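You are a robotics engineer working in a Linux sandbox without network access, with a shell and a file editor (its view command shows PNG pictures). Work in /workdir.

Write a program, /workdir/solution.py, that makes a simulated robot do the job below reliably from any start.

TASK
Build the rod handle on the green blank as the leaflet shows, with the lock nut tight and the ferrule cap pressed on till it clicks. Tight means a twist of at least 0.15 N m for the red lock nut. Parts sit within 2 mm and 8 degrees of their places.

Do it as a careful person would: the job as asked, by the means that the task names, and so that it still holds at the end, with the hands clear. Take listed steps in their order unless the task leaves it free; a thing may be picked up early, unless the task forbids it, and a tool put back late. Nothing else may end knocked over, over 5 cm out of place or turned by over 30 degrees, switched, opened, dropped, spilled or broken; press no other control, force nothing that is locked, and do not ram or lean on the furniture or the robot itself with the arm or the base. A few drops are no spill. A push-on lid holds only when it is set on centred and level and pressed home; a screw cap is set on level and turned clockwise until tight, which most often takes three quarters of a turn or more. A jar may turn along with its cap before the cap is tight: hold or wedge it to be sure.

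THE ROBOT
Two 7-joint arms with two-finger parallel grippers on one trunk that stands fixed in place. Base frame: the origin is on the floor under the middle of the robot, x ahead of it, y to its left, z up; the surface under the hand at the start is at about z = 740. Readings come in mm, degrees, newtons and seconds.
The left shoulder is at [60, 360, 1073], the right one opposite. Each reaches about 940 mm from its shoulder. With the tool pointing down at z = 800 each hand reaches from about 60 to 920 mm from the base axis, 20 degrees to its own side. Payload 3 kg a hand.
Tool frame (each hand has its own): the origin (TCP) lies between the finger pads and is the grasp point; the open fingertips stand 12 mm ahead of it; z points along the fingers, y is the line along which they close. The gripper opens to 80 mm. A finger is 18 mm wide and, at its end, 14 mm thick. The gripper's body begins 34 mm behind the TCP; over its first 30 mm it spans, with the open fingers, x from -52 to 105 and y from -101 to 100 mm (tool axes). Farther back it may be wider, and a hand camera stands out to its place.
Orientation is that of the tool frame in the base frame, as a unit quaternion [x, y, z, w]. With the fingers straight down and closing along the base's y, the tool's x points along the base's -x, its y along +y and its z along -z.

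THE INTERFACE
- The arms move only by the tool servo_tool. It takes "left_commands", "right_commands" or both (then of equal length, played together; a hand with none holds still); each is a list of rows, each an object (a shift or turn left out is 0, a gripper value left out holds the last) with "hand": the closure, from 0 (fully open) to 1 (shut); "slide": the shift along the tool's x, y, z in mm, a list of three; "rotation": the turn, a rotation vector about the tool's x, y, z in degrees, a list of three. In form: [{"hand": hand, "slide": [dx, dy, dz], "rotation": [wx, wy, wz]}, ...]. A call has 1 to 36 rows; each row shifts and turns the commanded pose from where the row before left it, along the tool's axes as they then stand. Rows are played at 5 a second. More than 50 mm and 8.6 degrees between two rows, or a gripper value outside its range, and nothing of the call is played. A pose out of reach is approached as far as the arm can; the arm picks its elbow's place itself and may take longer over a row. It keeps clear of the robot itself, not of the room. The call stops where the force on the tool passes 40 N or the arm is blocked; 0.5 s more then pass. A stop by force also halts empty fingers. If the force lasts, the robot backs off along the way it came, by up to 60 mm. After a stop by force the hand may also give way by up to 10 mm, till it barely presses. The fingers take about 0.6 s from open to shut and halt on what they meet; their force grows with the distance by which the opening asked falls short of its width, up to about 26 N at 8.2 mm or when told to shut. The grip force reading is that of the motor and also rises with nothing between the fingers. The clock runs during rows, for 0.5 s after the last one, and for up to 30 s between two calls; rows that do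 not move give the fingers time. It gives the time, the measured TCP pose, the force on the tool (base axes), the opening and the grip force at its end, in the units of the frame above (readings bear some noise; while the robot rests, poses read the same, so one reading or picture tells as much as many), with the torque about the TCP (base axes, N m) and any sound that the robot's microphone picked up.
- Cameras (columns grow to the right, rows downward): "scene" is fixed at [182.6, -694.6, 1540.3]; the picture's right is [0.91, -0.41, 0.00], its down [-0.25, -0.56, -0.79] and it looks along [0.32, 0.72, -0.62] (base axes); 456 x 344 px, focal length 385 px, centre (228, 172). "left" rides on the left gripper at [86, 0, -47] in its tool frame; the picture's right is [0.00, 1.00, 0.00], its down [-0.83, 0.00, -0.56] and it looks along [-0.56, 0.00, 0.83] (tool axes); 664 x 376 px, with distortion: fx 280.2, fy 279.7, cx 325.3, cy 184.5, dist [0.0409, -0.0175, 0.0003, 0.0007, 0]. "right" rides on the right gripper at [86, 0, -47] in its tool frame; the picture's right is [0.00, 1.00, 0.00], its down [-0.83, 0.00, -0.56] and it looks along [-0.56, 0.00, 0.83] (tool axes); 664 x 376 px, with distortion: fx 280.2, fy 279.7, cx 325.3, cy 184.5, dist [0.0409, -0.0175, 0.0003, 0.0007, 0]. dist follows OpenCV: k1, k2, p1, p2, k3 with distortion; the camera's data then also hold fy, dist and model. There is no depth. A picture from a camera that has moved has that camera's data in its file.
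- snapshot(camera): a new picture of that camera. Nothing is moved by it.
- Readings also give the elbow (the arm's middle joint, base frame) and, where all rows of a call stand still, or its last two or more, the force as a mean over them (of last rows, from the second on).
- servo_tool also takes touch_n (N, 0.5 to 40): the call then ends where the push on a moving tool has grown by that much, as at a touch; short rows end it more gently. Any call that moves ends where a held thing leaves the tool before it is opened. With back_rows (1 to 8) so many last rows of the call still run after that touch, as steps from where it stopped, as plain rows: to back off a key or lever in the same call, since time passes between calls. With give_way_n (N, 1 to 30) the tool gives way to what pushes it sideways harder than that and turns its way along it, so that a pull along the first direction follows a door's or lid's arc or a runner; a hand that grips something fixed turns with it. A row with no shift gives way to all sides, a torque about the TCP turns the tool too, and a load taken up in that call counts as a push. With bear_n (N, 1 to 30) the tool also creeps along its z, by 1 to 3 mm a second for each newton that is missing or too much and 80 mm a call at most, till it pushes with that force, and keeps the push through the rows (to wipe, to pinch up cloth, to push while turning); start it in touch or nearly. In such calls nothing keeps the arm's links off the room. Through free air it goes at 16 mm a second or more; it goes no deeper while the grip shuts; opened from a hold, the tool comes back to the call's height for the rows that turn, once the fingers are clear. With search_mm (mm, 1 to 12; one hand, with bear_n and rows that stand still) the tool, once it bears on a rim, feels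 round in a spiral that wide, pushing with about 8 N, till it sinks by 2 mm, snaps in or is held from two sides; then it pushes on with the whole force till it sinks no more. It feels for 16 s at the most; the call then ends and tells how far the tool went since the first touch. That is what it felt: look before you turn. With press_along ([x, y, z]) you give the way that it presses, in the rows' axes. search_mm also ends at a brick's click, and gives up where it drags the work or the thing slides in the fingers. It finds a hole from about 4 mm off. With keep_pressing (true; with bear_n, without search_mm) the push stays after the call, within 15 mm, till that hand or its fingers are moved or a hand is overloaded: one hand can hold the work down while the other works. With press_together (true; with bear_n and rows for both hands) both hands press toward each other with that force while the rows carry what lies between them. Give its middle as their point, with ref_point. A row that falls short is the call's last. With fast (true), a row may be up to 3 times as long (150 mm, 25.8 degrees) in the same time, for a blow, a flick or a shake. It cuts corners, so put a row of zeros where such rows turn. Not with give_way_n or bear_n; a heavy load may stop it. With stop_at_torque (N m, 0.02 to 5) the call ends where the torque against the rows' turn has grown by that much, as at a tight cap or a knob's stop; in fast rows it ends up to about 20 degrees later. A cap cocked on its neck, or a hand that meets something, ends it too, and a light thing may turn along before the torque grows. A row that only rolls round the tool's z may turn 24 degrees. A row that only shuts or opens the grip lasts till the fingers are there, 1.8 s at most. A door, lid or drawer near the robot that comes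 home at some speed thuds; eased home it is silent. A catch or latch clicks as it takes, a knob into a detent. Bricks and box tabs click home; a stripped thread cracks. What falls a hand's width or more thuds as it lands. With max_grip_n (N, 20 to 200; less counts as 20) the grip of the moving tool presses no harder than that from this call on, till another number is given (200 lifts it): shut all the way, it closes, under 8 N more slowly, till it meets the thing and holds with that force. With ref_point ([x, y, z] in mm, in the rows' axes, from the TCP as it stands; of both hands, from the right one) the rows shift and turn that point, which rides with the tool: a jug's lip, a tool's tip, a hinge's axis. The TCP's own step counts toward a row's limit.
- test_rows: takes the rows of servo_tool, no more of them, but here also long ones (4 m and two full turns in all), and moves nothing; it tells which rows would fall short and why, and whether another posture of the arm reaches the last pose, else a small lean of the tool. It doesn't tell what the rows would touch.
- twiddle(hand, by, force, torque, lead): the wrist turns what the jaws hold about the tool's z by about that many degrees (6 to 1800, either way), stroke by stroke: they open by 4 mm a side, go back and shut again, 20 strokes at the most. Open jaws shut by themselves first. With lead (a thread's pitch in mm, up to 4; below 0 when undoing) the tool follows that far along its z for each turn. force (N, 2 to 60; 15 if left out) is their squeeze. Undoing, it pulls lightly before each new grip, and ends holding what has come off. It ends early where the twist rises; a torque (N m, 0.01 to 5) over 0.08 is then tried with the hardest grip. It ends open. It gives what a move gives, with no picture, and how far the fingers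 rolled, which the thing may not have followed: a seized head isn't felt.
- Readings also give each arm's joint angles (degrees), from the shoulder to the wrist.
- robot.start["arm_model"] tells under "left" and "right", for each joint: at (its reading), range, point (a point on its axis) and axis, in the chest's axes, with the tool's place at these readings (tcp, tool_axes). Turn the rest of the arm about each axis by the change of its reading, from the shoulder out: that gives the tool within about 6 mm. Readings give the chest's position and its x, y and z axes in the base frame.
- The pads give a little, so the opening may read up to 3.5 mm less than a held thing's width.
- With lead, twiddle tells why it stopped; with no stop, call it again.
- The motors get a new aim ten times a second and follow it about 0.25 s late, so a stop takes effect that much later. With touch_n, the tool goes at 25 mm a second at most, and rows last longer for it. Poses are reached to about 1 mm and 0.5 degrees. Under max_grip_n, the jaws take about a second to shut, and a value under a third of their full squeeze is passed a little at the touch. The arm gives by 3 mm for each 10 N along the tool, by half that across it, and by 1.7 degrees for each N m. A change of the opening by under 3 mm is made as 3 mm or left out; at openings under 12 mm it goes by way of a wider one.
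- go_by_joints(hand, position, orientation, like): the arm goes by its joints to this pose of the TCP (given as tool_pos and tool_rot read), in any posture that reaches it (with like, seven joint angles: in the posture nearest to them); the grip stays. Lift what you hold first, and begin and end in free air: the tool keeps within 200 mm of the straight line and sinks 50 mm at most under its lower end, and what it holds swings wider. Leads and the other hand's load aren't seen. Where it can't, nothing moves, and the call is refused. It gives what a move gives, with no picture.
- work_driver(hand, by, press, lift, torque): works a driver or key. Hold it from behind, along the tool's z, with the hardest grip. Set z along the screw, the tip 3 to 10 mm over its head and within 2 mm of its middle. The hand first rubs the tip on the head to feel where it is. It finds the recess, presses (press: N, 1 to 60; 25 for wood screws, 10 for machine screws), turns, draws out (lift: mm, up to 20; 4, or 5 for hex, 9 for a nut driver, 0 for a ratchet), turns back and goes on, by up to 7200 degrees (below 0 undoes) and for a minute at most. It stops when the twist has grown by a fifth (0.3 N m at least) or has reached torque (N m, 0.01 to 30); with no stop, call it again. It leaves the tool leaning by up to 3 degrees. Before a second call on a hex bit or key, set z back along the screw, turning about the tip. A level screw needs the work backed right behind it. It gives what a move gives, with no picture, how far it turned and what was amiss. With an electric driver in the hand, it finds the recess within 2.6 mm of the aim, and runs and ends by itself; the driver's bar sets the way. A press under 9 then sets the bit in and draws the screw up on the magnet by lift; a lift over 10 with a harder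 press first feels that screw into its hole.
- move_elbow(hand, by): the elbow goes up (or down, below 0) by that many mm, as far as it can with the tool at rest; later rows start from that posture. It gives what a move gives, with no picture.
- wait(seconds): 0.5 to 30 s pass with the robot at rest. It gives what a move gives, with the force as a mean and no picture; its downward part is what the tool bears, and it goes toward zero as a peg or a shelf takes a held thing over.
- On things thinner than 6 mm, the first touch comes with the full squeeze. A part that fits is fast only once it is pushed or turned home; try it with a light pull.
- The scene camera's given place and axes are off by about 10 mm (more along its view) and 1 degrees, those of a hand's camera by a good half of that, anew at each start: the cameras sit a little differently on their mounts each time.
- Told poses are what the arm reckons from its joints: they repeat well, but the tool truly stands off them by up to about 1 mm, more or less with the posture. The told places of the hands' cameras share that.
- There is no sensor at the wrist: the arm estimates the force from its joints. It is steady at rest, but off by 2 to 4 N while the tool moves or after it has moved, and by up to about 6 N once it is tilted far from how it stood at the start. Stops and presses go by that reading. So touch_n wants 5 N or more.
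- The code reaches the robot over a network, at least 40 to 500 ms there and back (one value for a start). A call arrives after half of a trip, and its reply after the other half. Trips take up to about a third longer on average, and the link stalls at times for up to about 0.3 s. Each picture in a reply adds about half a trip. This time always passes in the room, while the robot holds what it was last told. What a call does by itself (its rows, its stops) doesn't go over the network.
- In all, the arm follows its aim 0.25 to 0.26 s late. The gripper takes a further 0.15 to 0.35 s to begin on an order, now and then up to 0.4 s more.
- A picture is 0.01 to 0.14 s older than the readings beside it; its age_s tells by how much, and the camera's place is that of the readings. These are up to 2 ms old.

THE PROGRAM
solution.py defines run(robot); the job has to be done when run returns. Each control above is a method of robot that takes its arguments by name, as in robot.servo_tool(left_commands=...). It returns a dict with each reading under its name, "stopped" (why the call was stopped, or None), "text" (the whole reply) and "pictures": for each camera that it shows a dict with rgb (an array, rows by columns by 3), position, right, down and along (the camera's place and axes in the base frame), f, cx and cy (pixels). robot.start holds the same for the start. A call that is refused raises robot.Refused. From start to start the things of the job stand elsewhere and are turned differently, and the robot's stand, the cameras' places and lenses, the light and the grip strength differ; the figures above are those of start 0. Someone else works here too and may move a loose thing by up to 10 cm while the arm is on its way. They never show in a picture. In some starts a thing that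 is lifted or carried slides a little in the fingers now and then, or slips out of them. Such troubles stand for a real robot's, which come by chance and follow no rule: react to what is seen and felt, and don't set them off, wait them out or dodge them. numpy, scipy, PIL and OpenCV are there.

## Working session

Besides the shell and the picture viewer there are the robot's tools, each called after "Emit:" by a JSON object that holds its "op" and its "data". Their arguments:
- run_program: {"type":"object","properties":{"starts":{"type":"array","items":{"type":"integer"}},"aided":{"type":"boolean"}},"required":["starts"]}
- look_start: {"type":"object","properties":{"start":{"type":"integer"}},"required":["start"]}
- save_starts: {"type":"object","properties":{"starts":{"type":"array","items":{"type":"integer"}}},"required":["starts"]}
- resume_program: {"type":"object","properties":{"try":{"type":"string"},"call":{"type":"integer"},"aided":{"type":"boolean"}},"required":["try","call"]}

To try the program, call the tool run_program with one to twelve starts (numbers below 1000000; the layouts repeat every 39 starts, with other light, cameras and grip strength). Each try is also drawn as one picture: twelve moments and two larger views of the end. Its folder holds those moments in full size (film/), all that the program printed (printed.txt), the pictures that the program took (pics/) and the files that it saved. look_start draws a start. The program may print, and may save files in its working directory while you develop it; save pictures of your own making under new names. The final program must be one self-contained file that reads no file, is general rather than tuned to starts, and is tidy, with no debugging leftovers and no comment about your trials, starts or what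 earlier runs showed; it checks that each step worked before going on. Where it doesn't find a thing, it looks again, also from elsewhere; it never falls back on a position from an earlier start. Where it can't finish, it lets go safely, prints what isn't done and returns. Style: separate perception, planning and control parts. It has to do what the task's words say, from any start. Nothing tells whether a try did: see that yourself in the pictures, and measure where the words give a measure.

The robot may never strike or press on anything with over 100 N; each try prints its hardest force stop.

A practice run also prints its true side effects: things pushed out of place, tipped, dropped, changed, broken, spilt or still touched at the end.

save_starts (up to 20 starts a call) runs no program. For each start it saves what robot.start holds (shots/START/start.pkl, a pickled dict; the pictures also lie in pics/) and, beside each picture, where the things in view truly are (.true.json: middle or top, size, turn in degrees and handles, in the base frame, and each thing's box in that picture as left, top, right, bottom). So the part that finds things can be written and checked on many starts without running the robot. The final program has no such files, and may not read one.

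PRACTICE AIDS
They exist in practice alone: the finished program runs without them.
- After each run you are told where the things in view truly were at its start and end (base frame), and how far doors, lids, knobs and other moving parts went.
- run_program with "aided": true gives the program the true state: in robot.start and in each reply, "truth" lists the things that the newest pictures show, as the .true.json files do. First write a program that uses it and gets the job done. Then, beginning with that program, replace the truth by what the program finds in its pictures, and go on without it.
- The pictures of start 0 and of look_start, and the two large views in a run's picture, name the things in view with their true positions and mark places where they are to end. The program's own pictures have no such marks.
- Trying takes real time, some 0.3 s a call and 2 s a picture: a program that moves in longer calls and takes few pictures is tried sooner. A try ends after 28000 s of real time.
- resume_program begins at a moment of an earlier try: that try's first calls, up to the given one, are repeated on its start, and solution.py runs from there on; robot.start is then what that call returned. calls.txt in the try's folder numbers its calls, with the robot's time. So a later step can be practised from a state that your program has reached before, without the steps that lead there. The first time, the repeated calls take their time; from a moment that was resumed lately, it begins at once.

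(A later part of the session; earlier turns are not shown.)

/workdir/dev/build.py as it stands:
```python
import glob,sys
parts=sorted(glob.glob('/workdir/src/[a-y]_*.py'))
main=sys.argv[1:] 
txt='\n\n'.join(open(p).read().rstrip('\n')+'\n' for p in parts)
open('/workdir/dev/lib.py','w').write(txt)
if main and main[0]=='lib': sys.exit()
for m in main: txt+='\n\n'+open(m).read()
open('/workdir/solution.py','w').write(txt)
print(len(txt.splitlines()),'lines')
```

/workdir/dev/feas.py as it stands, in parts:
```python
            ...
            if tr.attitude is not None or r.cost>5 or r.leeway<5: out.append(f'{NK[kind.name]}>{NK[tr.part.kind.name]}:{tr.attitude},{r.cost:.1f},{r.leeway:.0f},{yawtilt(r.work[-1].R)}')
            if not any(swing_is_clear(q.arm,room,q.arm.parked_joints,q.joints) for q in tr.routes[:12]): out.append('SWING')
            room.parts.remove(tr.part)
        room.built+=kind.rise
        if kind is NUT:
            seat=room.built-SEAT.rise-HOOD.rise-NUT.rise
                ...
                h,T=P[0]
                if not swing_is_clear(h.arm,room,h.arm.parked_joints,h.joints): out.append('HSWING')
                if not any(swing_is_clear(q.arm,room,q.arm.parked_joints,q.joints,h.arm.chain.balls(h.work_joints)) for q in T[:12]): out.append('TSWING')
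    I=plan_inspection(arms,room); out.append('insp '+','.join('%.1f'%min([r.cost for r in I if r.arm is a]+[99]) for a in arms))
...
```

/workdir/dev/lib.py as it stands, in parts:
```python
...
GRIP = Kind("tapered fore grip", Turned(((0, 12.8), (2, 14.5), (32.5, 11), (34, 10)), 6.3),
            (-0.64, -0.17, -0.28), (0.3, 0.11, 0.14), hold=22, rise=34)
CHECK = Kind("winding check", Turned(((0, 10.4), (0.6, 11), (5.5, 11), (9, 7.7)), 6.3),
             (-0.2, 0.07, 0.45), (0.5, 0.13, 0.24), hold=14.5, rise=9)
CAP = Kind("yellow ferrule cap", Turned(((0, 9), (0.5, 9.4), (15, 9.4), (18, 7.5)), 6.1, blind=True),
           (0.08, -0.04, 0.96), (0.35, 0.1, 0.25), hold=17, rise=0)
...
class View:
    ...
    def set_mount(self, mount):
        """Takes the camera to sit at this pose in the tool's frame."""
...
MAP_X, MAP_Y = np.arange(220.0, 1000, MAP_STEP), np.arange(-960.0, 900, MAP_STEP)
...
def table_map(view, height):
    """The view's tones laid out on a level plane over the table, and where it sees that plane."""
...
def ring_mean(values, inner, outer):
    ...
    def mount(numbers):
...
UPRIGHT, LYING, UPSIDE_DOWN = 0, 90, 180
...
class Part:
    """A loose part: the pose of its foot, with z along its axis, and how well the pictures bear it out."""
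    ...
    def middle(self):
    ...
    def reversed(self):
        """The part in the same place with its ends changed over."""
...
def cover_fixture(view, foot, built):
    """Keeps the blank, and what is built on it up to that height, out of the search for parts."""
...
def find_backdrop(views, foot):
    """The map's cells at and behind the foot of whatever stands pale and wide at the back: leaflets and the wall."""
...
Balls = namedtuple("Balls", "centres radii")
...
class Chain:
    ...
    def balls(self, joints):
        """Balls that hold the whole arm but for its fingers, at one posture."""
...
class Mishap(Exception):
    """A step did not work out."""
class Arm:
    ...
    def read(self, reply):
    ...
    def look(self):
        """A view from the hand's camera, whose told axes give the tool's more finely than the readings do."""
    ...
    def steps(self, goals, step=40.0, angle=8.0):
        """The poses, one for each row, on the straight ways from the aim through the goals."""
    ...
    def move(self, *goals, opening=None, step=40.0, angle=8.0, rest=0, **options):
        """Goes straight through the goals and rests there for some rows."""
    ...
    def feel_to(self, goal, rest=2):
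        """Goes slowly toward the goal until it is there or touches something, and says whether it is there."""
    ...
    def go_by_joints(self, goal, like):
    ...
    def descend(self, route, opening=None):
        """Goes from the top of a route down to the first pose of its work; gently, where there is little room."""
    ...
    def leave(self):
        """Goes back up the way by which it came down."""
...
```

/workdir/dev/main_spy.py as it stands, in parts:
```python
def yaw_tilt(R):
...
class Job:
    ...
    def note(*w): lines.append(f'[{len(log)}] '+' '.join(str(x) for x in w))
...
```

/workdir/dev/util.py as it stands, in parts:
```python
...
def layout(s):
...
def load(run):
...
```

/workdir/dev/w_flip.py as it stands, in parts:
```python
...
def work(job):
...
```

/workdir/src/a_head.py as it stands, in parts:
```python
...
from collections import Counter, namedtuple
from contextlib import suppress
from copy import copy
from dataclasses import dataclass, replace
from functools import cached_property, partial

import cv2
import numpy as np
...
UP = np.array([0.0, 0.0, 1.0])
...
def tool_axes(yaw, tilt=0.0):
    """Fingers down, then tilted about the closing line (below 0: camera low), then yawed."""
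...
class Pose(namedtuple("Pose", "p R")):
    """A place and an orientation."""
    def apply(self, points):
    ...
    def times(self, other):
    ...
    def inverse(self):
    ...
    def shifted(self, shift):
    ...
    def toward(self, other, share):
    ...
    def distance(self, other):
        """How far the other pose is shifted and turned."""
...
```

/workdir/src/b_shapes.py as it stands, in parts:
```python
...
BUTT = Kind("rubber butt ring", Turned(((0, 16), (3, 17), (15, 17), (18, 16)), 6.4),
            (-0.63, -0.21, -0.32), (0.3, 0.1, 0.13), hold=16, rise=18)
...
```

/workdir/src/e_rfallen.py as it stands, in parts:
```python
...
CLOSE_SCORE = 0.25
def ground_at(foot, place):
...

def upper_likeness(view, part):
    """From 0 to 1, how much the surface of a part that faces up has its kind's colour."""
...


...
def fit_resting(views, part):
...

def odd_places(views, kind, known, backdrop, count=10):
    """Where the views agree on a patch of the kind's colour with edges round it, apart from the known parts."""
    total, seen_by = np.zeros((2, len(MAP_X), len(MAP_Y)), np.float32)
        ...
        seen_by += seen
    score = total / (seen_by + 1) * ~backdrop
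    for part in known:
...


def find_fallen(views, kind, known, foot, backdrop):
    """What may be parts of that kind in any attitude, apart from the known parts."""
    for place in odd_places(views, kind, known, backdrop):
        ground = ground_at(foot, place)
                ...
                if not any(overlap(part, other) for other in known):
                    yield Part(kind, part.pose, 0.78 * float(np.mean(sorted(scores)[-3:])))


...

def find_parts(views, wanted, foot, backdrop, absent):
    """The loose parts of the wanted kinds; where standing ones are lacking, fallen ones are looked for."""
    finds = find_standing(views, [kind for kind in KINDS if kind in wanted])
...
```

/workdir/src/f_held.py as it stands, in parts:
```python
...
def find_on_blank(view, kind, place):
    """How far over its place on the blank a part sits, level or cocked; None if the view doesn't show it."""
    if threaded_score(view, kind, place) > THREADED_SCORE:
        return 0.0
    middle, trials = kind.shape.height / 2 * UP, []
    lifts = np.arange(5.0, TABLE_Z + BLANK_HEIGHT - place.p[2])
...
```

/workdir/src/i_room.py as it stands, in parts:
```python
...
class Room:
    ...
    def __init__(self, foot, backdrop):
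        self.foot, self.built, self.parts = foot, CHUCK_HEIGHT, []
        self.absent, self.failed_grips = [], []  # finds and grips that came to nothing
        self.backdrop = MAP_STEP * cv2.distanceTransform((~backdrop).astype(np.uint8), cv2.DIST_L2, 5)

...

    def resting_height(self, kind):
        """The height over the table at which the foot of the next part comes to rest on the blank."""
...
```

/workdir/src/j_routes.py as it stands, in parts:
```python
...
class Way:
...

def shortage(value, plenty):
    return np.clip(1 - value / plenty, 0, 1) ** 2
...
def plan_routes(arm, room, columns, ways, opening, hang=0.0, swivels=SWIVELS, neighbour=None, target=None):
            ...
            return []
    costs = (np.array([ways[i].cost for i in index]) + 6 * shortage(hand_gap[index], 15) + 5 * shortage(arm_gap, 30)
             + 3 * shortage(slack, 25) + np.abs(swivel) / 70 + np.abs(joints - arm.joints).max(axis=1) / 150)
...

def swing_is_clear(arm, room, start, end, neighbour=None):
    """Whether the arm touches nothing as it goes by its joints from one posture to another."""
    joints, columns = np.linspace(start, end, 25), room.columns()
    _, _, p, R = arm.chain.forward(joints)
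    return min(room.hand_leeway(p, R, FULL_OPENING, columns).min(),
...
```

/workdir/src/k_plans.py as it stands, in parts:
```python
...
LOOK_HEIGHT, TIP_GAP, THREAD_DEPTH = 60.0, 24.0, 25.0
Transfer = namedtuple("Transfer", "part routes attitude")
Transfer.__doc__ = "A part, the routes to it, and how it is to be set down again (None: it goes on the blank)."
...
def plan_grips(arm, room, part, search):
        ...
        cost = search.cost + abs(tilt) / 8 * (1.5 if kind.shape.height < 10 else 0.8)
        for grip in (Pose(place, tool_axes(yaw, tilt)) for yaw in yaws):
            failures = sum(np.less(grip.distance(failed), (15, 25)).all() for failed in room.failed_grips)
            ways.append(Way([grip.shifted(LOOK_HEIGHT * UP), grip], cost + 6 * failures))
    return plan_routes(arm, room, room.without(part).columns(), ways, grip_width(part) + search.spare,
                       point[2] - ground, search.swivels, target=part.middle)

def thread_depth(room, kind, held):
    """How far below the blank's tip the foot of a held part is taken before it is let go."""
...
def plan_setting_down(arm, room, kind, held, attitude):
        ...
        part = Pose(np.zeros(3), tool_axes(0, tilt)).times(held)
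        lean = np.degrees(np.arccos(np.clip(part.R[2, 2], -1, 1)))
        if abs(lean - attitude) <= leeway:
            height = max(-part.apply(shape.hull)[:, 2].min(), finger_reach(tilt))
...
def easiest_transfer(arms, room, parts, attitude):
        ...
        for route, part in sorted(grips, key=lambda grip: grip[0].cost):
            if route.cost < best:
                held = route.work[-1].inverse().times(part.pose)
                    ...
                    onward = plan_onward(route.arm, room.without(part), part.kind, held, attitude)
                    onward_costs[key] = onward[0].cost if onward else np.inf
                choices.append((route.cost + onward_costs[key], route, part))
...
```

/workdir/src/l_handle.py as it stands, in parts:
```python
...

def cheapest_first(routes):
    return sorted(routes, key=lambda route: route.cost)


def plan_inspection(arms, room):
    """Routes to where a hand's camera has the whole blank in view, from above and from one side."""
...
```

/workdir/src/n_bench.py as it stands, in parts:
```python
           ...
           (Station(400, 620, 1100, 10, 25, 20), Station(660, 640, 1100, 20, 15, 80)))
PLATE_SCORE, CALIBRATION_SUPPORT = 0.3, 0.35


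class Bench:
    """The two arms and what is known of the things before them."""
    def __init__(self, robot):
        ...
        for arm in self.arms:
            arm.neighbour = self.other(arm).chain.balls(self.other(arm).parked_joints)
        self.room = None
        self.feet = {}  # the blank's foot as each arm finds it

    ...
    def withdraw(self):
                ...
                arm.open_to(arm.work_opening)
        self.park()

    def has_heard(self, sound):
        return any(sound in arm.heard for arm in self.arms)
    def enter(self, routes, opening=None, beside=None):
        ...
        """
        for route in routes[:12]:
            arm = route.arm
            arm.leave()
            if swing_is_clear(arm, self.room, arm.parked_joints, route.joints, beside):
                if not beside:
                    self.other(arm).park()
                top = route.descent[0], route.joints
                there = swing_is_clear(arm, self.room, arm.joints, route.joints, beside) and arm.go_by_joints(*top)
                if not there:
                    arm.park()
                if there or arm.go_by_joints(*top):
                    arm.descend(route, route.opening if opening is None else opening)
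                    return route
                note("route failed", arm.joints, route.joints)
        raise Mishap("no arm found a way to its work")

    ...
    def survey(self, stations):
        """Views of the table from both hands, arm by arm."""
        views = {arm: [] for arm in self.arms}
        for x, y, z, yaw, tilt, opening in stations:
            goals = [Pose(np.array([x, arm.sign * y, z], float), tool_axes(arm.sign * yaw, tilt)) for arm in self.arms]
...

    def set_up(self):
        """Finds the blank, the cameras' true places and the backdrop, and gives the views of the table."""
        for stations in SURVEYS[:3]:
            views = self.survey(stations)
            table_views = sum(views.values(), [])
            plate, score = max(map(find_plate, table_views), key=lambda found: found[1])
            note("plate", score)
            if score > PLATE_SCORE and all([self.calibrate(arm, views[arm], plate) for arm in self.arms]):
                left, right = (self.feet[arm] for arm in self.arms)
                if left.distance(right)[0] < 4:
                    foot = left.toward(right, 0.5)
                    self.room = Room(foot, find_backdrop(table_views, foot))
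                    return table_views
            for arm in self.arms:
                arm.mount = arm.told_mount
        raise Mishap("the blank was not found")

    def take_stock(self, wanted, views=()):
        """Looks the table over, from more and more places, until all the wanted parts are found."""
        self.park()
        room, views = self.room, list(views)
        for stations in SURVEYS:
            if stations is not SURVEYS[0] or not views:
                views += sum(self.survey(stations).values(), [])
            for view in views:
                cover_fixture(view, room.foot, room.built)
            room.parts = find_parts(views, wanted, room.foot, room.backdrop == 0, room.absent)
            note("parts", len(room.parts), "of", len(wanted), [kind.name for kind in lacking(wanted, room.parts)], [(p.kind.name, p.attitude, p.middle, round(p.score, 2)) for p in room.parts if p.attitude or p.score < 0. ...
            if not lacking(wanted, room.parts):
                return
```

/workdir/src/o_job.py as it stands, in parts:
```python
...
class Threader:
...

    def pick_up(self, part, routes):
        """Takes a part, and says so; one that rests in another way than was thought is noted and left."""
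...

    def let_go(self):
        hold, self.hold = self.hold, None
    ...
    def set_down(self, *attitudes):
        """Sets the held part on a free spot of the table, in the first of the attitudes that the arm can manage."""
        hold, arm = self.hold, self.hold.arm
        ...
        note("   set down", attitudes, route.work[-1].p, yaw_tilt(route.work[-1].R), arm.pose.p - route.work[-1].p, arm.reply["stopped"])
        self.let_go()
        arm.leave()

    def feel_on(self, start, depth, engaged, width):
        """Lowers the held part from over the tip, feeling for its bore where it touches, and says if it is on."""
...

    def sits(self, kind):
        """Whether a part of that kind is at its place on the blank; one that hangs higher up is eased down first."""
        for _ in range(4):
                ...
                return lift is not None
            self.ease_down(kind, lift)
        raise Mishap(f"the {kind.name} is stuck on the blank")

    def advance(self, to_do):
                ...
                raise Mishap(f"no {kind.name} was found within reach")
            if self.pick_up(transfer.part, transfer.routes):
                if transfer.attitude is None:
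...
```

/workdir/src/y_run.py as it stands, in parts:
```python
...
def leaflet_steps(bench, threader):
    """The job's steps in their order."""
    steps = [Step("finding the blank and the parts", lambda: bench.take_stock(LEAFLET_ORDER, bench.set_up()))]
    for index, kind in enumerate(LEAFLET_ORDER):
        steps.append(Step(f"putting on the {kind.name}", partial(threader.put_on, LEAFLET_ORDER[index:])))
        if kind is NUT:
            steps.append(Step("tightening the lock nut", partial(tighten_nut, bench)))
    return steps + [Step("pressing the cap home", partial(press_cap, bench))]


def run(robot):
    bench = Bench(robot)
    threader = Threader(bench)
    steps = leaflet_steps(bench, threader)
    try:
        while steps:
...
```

View /tmp/o.png

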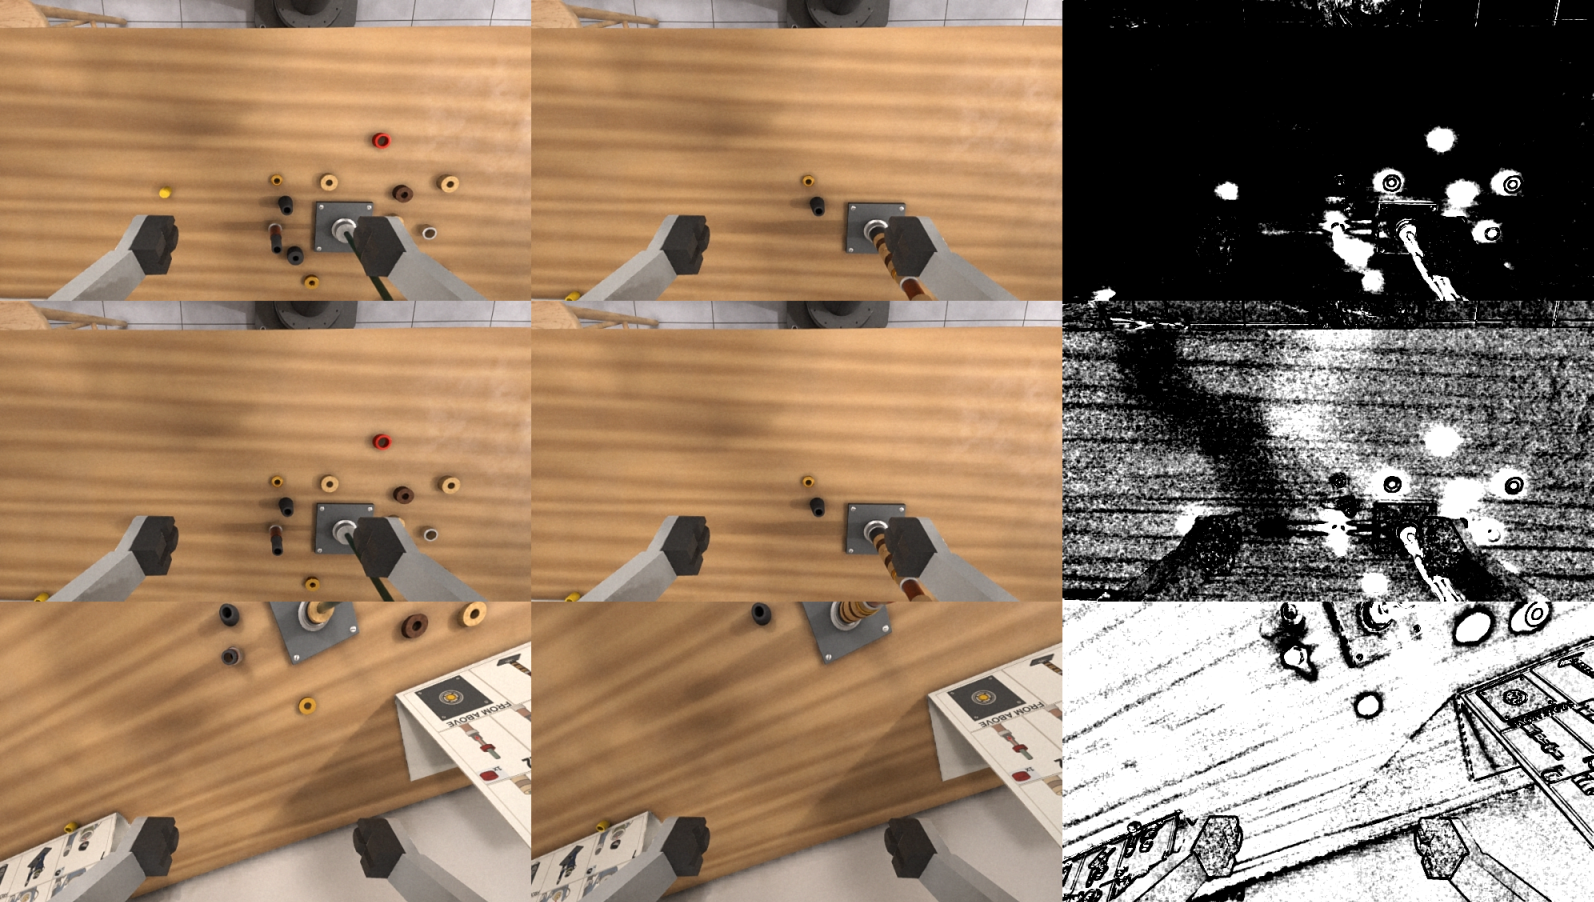

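```bash
cd /workdir; cat > /tmp/ed.py <<'E'
def sub(f,a,b):
    f='/workdir/src/'+f; s=open(f).read(); assert s.count(a)==1,(f,s.count(a),a); open(f,'w').write(s.replace(a,b))
E
cat > /tmp/e1.py <<'E'
from ed import sub
sub('a_head.py','from functools import cached_property, partial\n','from functools import cached_property, partial\nfrom itertools import islice\n')
# changed places
sub('e_rfallen.py','''def odd_places(views, kind, known, backdrop, count=10):
    """Where the views agree on a patch of the kind's colour with edges round it, apart from the known parts."""''','''def changed_places(views, earlier_views):
    """The map's cells near which most views differ from earlier ones that were taken from the same places."""
    changed, seen_by = np.zeros((2, len(MAP_X), len(MAP_Y)), np.float32)
    for pair in zip(views, earlier_views):
        (now, seen), (before, _) = (table_map(view, 15.0) for view in pair)
        beyond = np.maximum(now - cv2.dilate(before, None), cv2.erode(before, None) - now)
        changed += seen & (ring_mean(seen & (beyond > (0.18, 0.12, 0.15)).any(axis=2), 0, 14) > 0.08)
        seen_by += seen
    return changed > 0.45 * seen_by


def odd_places(views, kind, known, region, count=10):
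    """Where in the region the views agree on a patch of the kind's colour with edges round it, but for known parts."""''')
sub('e_rfallen.py','* ~backdrop','* region')
sub('e_rfallen.py','''def find_fallen(views, kind, known, foot, backdrop):
    """What may be parts of that kind in any attitude, apart from the known parts."""
    for place in odd_places(views, kind, known, backdrop):''','''def find_fallen(views, kind, known, foot, region):
    """What may be parts of that kind in any attitude in that region of the map, apart from the known parts."""
    for place in odd_places(views, kind, known, region):''')
sub('e_rfallen.py','0.78 * float','0.85 * float')
sub('e_rfallen.py','''def find_parts(views, wanted, foot, backdrop, absent):
    """The loose parts of the wanted kinds; where standing ones are lacking, fallen ones are looked for."""''','''def find_parts(views, wanted, foot, region, absent):
    """The loose parts of the wanted kinds; where standing ones are lacking, fallen ones are looked for in the region."""''')
sub('e_rfallen.py','find_fallen(views, kind, known, foot, backdrop)\n    return','find_fallen(views, kind, known, foot, region)\n    return')
s=open('/workdir/src/n_bench.py').read()
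i=s.index('    def set_up(self):')
s=s[:i]+'''    def set_up(self):
        """Looks the table over from all places, and finds the blank, the cameras' true places and the backdrop."""
        self.first_surveys = [self.survey(stations) for stations in SURVEYS]
        for views in self.first_surveys[:3]:
            plate, score = max(map(find_plate, all_views(views)), key=lambda found: found[1])
            note("plate", score)
            if score > PLATE_SCORE and all([self.calibrate(arm, views[arm], plate) for arm in self.arms]):
                left, right = (self.feet[arm] for arm in self.arms)
                if left.distance(right)[0] < 4:
                    foot = left.toward(right, 0.5)
                    self.room = Room(foot, find_backdrop(all_views(views), foot))
                    return self.take_stock(LEAFLET_ORDER, self.first_surveys)
            for arm in self.arms:
                arm.mount = arm.told_mount
        raise Mishap("the blank was not found")

    def take_stock(self, wanted, surveys=None):
        """Goes through more and more surveys, new ones unless they are given, until all the wanted parts are found."""
        room, views, first_views = self.room, [], []
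        for survey, first in zip(surveys or map(self.survey, SURVEYS), self.first_surveys):
            for arm in self.arms:
                for view in survey[arm] + first[arm]:
                    view.set_mount(arm.mount)
                    cover_fixture(view, room.foot, room.built)
            views, first_views = views + all_views(survey), first_views + all_views(first)
            region = changed_places(views, first_views) & (room.backdrop > 0)
            room.parts = find_parts(views, wanted, room.foot, region, room.absent)
            note("parts", len(room.parts), "of", len(wanted), [kind.name for kind in lacking(wanted, room.parts)], [(p.kind.name, p.attitude, p.middle, round(p.score, 2)) for p in room.parts if p.attitude or p.score < 0.45])
            if not lacking(wanted, room.parts):
                return
'''
open('/workdir/src/n_bench.py','w').write(s)
sub('n_bench.py','''class Bench:''','''def all_views(survey):
    return sum(survey.values(), [])


class Bench:''')
sub('n_bench.py','''            arm.neighbour = self.other(arm).chain.balls(self.other(arm).parked_joints)
        self.room = None
''','''            centres, radii = self.other(arm).chain.balls(self.other(arm).parked_joints)
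            arm.neighbour = Balls(centres, radii + PARKED_MARGIN)
        self.room, self.first_surveys = None, []
''')
sub('n_bench.py','PLATE_SCORE, CALIBRATION_SUPPORT = 0.3, 0.35\n','PLATE_SCORE, CALIBRATION_SUPPORT = 0.3, 0.35\nPARKED_MARGIN = 70.0\n')
sub('n_bench.py','''        views = {arm: [] for arm in self.arms}
''','''        self.park()
        views = {arm: [] for arm in self.arms}
''')
sub('n_bench.py','''        for route in routes[:12]:
            arm = route.arm
            arm.leave()
            if swing_is_clear(arm, self.room, arm.parked_joints, route.joints, beside):
                if not beside:
                    self.other(arm).park()
                top = route.descent[0], route.joints
                there = swing_is_clear(arm, self.room, arm.joints, route.joints, beside) and arm.go_by_joints(*top)
                if not there:
                    arm.park()
                if there or arm.go_by_joints(*top):
                    arm.descend(route, route.opening if opening is None else opening)
                    return route
                note("route failed", arm.joints, route.joints)
''','''        for route in islice((route for route in routes if swing_is_clear(route, self.room, beside)), 12):
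            arm, top = route.arm, (route.descent[0], route.joints)
            arm.leave()
            if not beside:
                self.other(arm).park()
            there = swing_is_clear(route, self.room, beside, arm.joints) and arm.go_by_joints(*top)
            if not there:
                arm.park()
            with self.room.trying(route):
                if there or arm.go_by_joints(*top):
                    arm.descend(route, route.opening if opening is None else opening)
                    return route
            note("route failed", arm.joints, route.joints)
''')
sub('y_run.py','lambda: bench.take_stock(LEAFLET_ORDER, bench.set_up())','bench.set_up')
sub('a_head.py','from contextlib import suppress','from contextlib import contextmanager, suppress')
sub('i_room.py','''        self.absent, self.failed_grips = [], []  # finds and grips that came to nothing
''','''        self.absent, self.failures = [], []  # the finds, and the ends of the routes, that came to nothing
''')
sub('i_room.py','''    def resting_height(self''','''    @contextmanager
    def trying(self, route):
        """Keeps the route among the failures unless the work within goes through."""
        self.failures.append(route.work[-1])
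        yield
        self.failures.pop()

    def resting_height(self''')
sub('j_routes.py','''    costs = (np.array([ways[i].cost for i in index]) + 6''','''    failures = sum((np.linalg.norm(work[-1].p - p, axis=1) < 15) & (np.linalg.norm(work[-1].R - R, axis=(1, 2)) < 0.6)
                   for p, R in room.failures)
    costs = ((np.array([way.cost for way in ways]) + 6 * failures)[index] + 6''')
sub('j_routes.py','''def swing_is_clear(arm, room, start, end, neighbour=None):
    """Whether the arm touches nothing as it goes by its joints from one posture to another."""
    joints, columns = np.linspace(start, end, 25), room.columns()
''','''def swing_is_clear(route, room, neighbour=None, start=None):
    """Whether the arm touches nothing as it goes by its joints to the route's top, from that posture or the parked one."""
    arm, columns = route.arm, room.columns()
    joints = np.linspace(arm.parked_joints if start is None else start, route.joints, 25)
''')
sub('k_plans.py','''        for grip in (Pose(place, tool_axes(yaw, tilt)) for yaw in yaws):
            failures = sum(np.less(grip.distance(failed), (15, 25)).all() for failed in room.failed_grips)
            ways.append(Way([grip.shifted(LOOK_HEIGHT * UP), grip], cost + 6 * failures))
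''','''        grips = [Pose(place, tool_axes(yaw, tilt)) for yaw in yaws]
        ways += [Way([grip.shifted(LOOK_HEIGHT * UP), grip], cost) for grip in grips]
''')
sub('k_plans.py','''            if route.cost < best:''','''            if route.cost < best and swing_is_clear(route, room):''')
sub('k_plans.py','''onward[0].cost if onward else np.inf''','''next((way.cost for way in onward if swing_is_clear(way, room)), np.inf)''')
sub('k_plans.py','''        lean = np.degrees(np.arccos(np.clip(part.R[2, 2], -1, 1)))
''','''        level = abs(part.R[2, 2]) if shape.reversible and attitude == UPRIGHT else part.R[2, 2]
        lean = np.degrees(np.arccos(np.clip(level, -1, 1)))
''')
sub('k_plans.py','''def thread_depth(''','''def plan_peering(arms, room, part):
    """Routes to where a hand's camera looks into the bore of a standing part from close by, cheapest first."""
    top, routes = part.middle + part.kind.shape.height / 2 * UP, []
    for arm in arms:
        ways = [Way([Pose(top + R @ (PEERING - arm.mount.p) + 5 * UP, R)], abs(tilt - 6) / 4)
                for tilt in (6, -6) for R in (tool_axes(yaw, tilt) for yaw in YAWS)]
        routes += plan_routes(arm, room, room.columns(), ways, 30.0, target=top)
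    return cheapest_first(routes)


def thread_depth(''')
sub('k_plans.py','''Transfer = namedtuple''','''PEERING = np.array([24.0, 0, -56])  # where the camera is from what it peers at, along the tool's axes
Transfer = namedtuple''')
sub('l_handle.py','''def cheapest_first(routes):
    return sorted(routes, key=lambda route: route.cost)


''','')
sub('j_routes.py','''def shortage(''','''def cheapest_first(routes):
    return sorted(routes, key=lambda route: route.cost)


def shortage(''')
sub('f_held.py','''    if threaded_score(view, kind, place) > THREADED_SCORE:
        return 0.0
''','''    lifts = (0.0, -NUT_TRAVEL) if kind is NUT else (0.0,)
    score, lift = max((threaded_score(view, kind, place.shifted(lift * UP)), lift) for lift in lifts)
    if score > THREADED_SCORE:
        return lift
''')
# threader
s=open('/workdir/src/o_job.py').read()
i=s.index('    def pick_up('); j=s.index('    def let_go(')
s=s[:i]+'''    def close_on(self, route, part, seen):
        """Lowers the fingers round the part where it was seen, with another look just over it, and shuts them."""
        arm, kind = route.arm, part.kind
        over, grip = (pose.shifted(seen.middle - part.middle) for pose in route.work)
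        arm.way_out.insert(0, over)
        top = seen.pose.apply(kind.shape.hull)[:, 2].max()
        if not arm.move(over, step=10.0) or not arm.feel_to(grip.shifted((top + 24 - grip.p[2]) * UP)):
            raise Mishap(f"the hand met something over the {kind.name}")
        again, _ = fit_resting([arm.look()], seen)
        note("   again", again.pose.p - seen.pose.p, "%.2f" % again.score)
        if again.score < CLOSE_SCORE or np.linalg.norm(again.middle - seen.middle) > 3:
            raise Mishap(f"the {kind.name} was no longer there")
        self.handled.add(kind)
        if not arm.feel_to(grip):
            raise Mishap(f"the fingers met something on their way to the {kind.name}")
        arm.grip(GRIP_FORCE)
        note("   grip", arm.pose.p - grip.p, arm.width)
        if not fits_width(arm.width, grip_width(part)):
            raise Mishap(f"the fingers did not close on the {kind.name}")

    def pick_up(self, transfer):
        """Takes the transfer's part, and says so; one that rests in another way than was thought is noted and left."""
        part, route = transfer.part, self.bench.enter(transfer.routes)
        arm, kind = route.arm, part.kind
        note(kind.name, part.attitude, arm.side, "cost %.1f" % route.cost, "leeway %.0f" % route.leeway, yaw_tilt(route.work[-1].R))
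        seen = self.look_closely(arm, part)
        self.room.parts.remove(part)
        if not rest_alike(seen, part):
            self.room.parts.append(seen)
            return False
        with self.room.trying(route):
            self.close_on(route, part, seen)
        self.hold = Hold(arm, kind, centred(arm.pose.inverse().times(seen.pose), kind), arm.width)
        arm.leave()
        self.hold.check()
        return True

'''+s[j:]
open('/workdir/src/o_job.py','w').write(s)
sub('o_job.py','''        """Sets the held part on a free spot of the table, in the first of the attitudes that the arm can manage."""''','''        """Sets the held part on a free spot, in the first of the attitudes that the arm can manage, and gives it back."""''')
sub('o_job.py','''        self.let_go()
        arm.leave()

''','''        part = settled(Part(hold.kind, arm.pose.times(hold.pose), 1.0), self.room.foot)
        self.room.parts.append(part)
        self.let_go()
        arm.leave()
        return part

    def stands_on_its_head(self, part):
        """Whether a standing butt ring shows the lead-in at its bore, which belongs underneath."""
        view = self.bench.enter(plan_peering(self.arms, self.room, part)).arm.look()
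        return False

    def turn_over(self, part):
        """Lays a standing part on its side and stands it on its other end; gives it back with that end as its foot."""
        for attitude in (LYING, UPSIDE_DOWN):
            transfer = easiest_transfer(self.arms, self.room, [part], attitude)
            if not transfer or not self.pick_up(transfer):
                raise Mishap(f"the {part.kind.name} could not be turned over")
            part = self.set_down(attitude)
        self.room.parts[-1] = part.reversed()

''')
sub('e_rfallen.py','''def upper_likeness(''','''def settled(part, foot):
    """The part as it comes to rest when it is let go."""
    x, y, _ = part.pose.R[:, 2]
    pose = resting_pose(part.kind.shape, ground_at(foot, part.middle), part.attitude, np.degrees(np.arctan2(y, x)))
    return replace(part, pose=pose)


def upper_likeness(''')
sub('o_job.py','''    def sits(self, kind):
        """Whether a part of that kind is at its place on the blank; one that hangs higher up is eased down first."""''','''    def reverse_nut(self):
        """Lifts off a nut that has slid over its thread without taking, and puts it on with its other end first."""
        foot = self.room.foot.shifted(self.room.built * UP)
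        route = self.bench.enter(plan_side_grips(self.arms, self.room, self.room.built + 12))
        arm = route.arm
        if not arm.feel_to(route.work[1]):
            raise Mishap("the hand met something on its way to the lock nut")
        arm.grip(GRIP_FORCE)
        held = centred(arm.pose.inverse().times(Part(NUT, foot).reversed().pose), NUT)
        clear = route.work[1].shifted(self.room.tip + TIP_GAP * UP - foot.p)
        if not fits_width(arm.width, 2 * NUT.shape.radius) or not arm.feel_to(clear):
            raise Mishap("the lock nut did not come off")
        self.hold, arm.way_out = Hold(arm, NUT, held, arm.width), route.descent[:1]
        self.thread()

    def sits(self, kind):
        """Whether a part of that kind is at its place on the blank; one that is too high or too low is put right first."""''')
sub('o_job.py','''            self.ease_down(kind, lift)
''','''            if lift > 0:
                self.ease_down(kind, lift)
            else:
                self.reverse_nut()
''')
sub('o_job.py','self.pick_up(transfer.part, transfer.routes)','self.pick_up(transfer)')
E
cd /tmp && python3 e1.py && cd /workdir && python3 - <<'E'
s=open('dev/feas.py').read()
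s=s.replace("swing_is_clear(q.arm,room,q.arm.parked_joints,q.joints)","swing_is_clear(q,room)").replace("swing_is_clear(h.arm,room,h.arm.parked_joints,h.joints)","swing_is_clear(h,room)").replace("swing_is_clear(q.arm,room,q.arm.parked_joints,q.joints,h.arm","swing_is_clear(q,room,h.arm")
s=s.replace("""        room.built+=kind.rise
""","""        if kind is NUT:
            G=[g for g in plan_side_grips(arms,room,room.built+12) if swing_is_clear(g,room)]
            if not G: out.append('REV NOGRIP')
            else:
                held=G[0].work[1].inverse().times(Part(NUT,room.foot.shifted(room.built*UP)).reversed().pose)
                R=[q for q in plan_threading(G[0].arm,room,NUT,held) if swing_is_clear(q,room)]; out.append('rev %.1f'%R[0].cost if R else 'REV NONE')
        if kind is BUTT:
            R=[q for q in plan_peering(arms,room,tr.part) if swing_is_clear(q,room)]; out.append('peer %.1f'%R[0].cost if R else 'PEER NONE')
        room.built+=kind.rise
""")
open('dev/feas.py','w').write(s)
E
python3 dev/build.py lib; (OMP_NUM_THREADS=1 dev/py dev/feas.py $(seq 0 19) > /tmp/f1.txt 2>&1 & OMP_NUM_THREADS=1 dev/py dev/feas.py $(seq 20 38) > /tmp/f2.txt 2>&1; wait); cat /tmp/f1.txt /tmp/f2.txt | cut -c1-200
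```

```text
Still running in the background as job /tmp/bash_jobs.1000/2f1f2372bf0a (pid 9493).
```

```bash
cat /tmp/bash_jobs.1000/2f1f2372bf0a/stdout /tmp/bash_jobs.1000/2f1f2372bf0a/stderr | cut -c1-200
```

```text
0 41 peer 0.4 rev 0.7 nut 8 3.6 3.7 insp 0.3,0.3
1 40 peer 0.4 rev 0.8 nut 8 3.6 3.8 insp 0.4,0.2
2 42 peer 0.6 rev 0.8 nut 8 3.6 4.3 insp 0.3,0.3
3 35 peer 0.5 rev 0.9 nut 7 3.5 3.9 insp 0.3,0.5
4 42 butt>butt:None,5.4,24,(145, 48) peer 1.1 rev 0.8 nut 7 3.6 3.7 insp 0.4,0.3
5 36 PEER NONE rev 0.8 nut 8 3.6 3.8 insp 0.3,0.4
6 42 peer 0.3 rev 0.8 nut 8 3.6 4.0 check>check:None,9.9,12,(-100, 48) insp 0.3,0.3
7 37 peer 0.4 dark>dark:None,15.1,0,(-105, 56) rev 0.8 nut 6 3.5 4.2 insp 0.4,0.3
8 43 peer 0.4 dark>dark:None,5.8,19,(-160, 44) rev 0.8 nut 9 3.6 3.8 insp 0.3,0.4
9 37 peer 0.5 pale>seat:0,2.2,28,(15, -16) seat:NONE rev 0.8 nut 7 3.6 3.8 insp 0.3,0.4
10 45 butt>butt:None,5.8,34,(-110, 48) PEER NONE rev 0.8 nut 8 3.6 4.0 insp 0.3,0.3
11 36 peer 1.0 rev 0.9 nut 6 3.5 3.8 insp 0.6,0.2
12 30 peer 0.3 rev 0.7 nut 8 3.6 3.8 insp 0.3,0.3
13 32 peer 0.4 rev 0.8 nut 7 3.6 3.7 insp 0.3,0.3
14 33 peer 0.3 rev 0.8 nut 6 3.6 4.0 insp 0.4,0.4
15 32 peer 0.4 rev 0.8 nut 8 3.6 3.8 insp 0.3,0.4
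16 39 peer 0.7 rev 0.8 nut 9 3.6 3.8 insp 0.4,0.2
17 34 peer 0.4 pale>pale:None,10.2,1,(-40, -16) rev 0.8 nut 6 3.5 3.9 insp 0.3,0.4
18 43 peer 0.7 rev 0.8 nut 9 3.6 3.8 insp 0.4,0.3
19 34 peer 0.9 rev 0.8 nut 8 3.6 3.8 insp 0.3,0.4
20 41 peer 0.5 rev 0.8 nut 9 3.6 3.8 insp 0.3,0.4
21 44 peer 0.4 pale>pale:None,5.3,12,(-60, 44) rev 0.8 nut 9 3.6 3.8 grip:NONE insp 0.4,0.3
22 44 peer 0.2 rev 0.8 nut 9 3.6 3.8 insp 0.4,0.3
23 36 peer 0.3 pale>pale:None,7.7,5,(35, 36) rev 0.8 nut 8 3.6 3.8 insp 0.2,0.4
24 34 peer 0.4 rev 0.8 nut 8 3.6 4.0 insp 0.3,0.3
25 51 peer 1.3 nut>nut:None,5.4,12,(105, 36) rev 0.8 nut 7 3.6 3.7 insp 0.4,0.3
26 35 peer 0.3 rev 0.8 nut 8 3.6 3.8 cap>cap:None,13.7,1,(180, -24) insp 0.3,0.4
27 37 peer 0.4 dark>dark:None,5.5,18,(-85, 48) rev 0.8 nut 9 3.6 3.8 insp 0.4,0.3
28 45 peer 0.4 rev 0.8 nut 9 3.6 3.8 insp 0.4,0.3
29 43 peer 0.6 rev 0.8 nut 8 3.6 3.8 insp 0.3,0.3
30 46 peer 0.3 rev 0.8 nut 9 3.6 3.8 insp 0.4,0.2
31 34 peer 0.4 rev 0.8 nut 7 3.5 4.2 insp 0.4,0.3
32 29 peer 0.6 rev 0.8 nut 6 3.6 4.5 check>check:None,11.6,15,(-105, 48) insp 0.4,0.4
33 49 peer 0.3 seat>seat:None,5.9,28,(-95, 48) rev 0.8 nut 7 3.6 3.7 check>check:None,9.2,9,(-55, 36) insp 0.4,0.3
34 35 peer 0.3 pale>pale:None,5.6,15,(-140, 36) rev 0.8 nut 7 3.6 3.8 insp 0.3,0.4
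35 32 peer 0.6 rev 0.8 nut 9 3.6 3.8 insp 0.4,0.3
36 42 peer 0.2 pale>pale:None,9.2,3,(-70, 44) rev 0.8 nut 7 3.6 5.3 insp 0.4,0.3
37 37 peer 0.2 rev 0.7 nut 7 3.6 3.7 insp 0.3,0.3
38 30 peer 0.4 rev 0.8 nut 6 3.6 3.8 insp 0.4,0.4
```

```bash
cd /workdir; cat > /tmp/a.py <<'E'
from util import *
import lib
room,arms=layout(21)
print(room.foot.p,[(NK[p.kind.name],p.middle[:2]) for p in room.parts if p.kind in (GRIP,CHECK,CAP)])
D=load('runs/021_start21')
print([ (t['centre']) for n,k,r in D['log'][:30] for t in r.get('truth',[]) if 'fore' in t['name']][:2])
E
dev/py /tmp/a.py; grep -A4 "fore grip" runs/021_start21/notes.txt | cut -c1-150 | head
```

```text
[617.02 -76.16 740.  ] [('check', array([ 499., -129.])), ('cap', array([ 591., -300.]))]
[[389.0, -340.0, 757.0], [389.0, -340.0, 757.0]]
[374] tapered fore grip right cost 2.0 leeway 157 (30, 0) seen [-0.3 -0.2  0. ] 0.70
[377]    again [-0.3  0.1  0. ] 0.71
[379]    grip [0.2 0.  0.2] 25.4
[383]    sag 0.0 tip [ 0.1 -0.5  0. ]
[385]    down [ -0.1   0.  -46. ] 25.4
```

```bash
cd /workdir
cat > dev/w_flip.py <<'E'
def work(job):
    job.steps[0].action(); T=job.t; room=job.room
    part=[p for p in room.parts if p.kind is BUTT][0]
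    for i in range(3):
        try: T.stands_on_its_head(part)
        except Mishap as m: note('MISHAP',m)
        if i<2:
            T.turn_over(part); part=room.parts[-1]
E
python3 dev/build.py dev/main_spy.py dev/w_flip.py
```

```text
2212 lines
```

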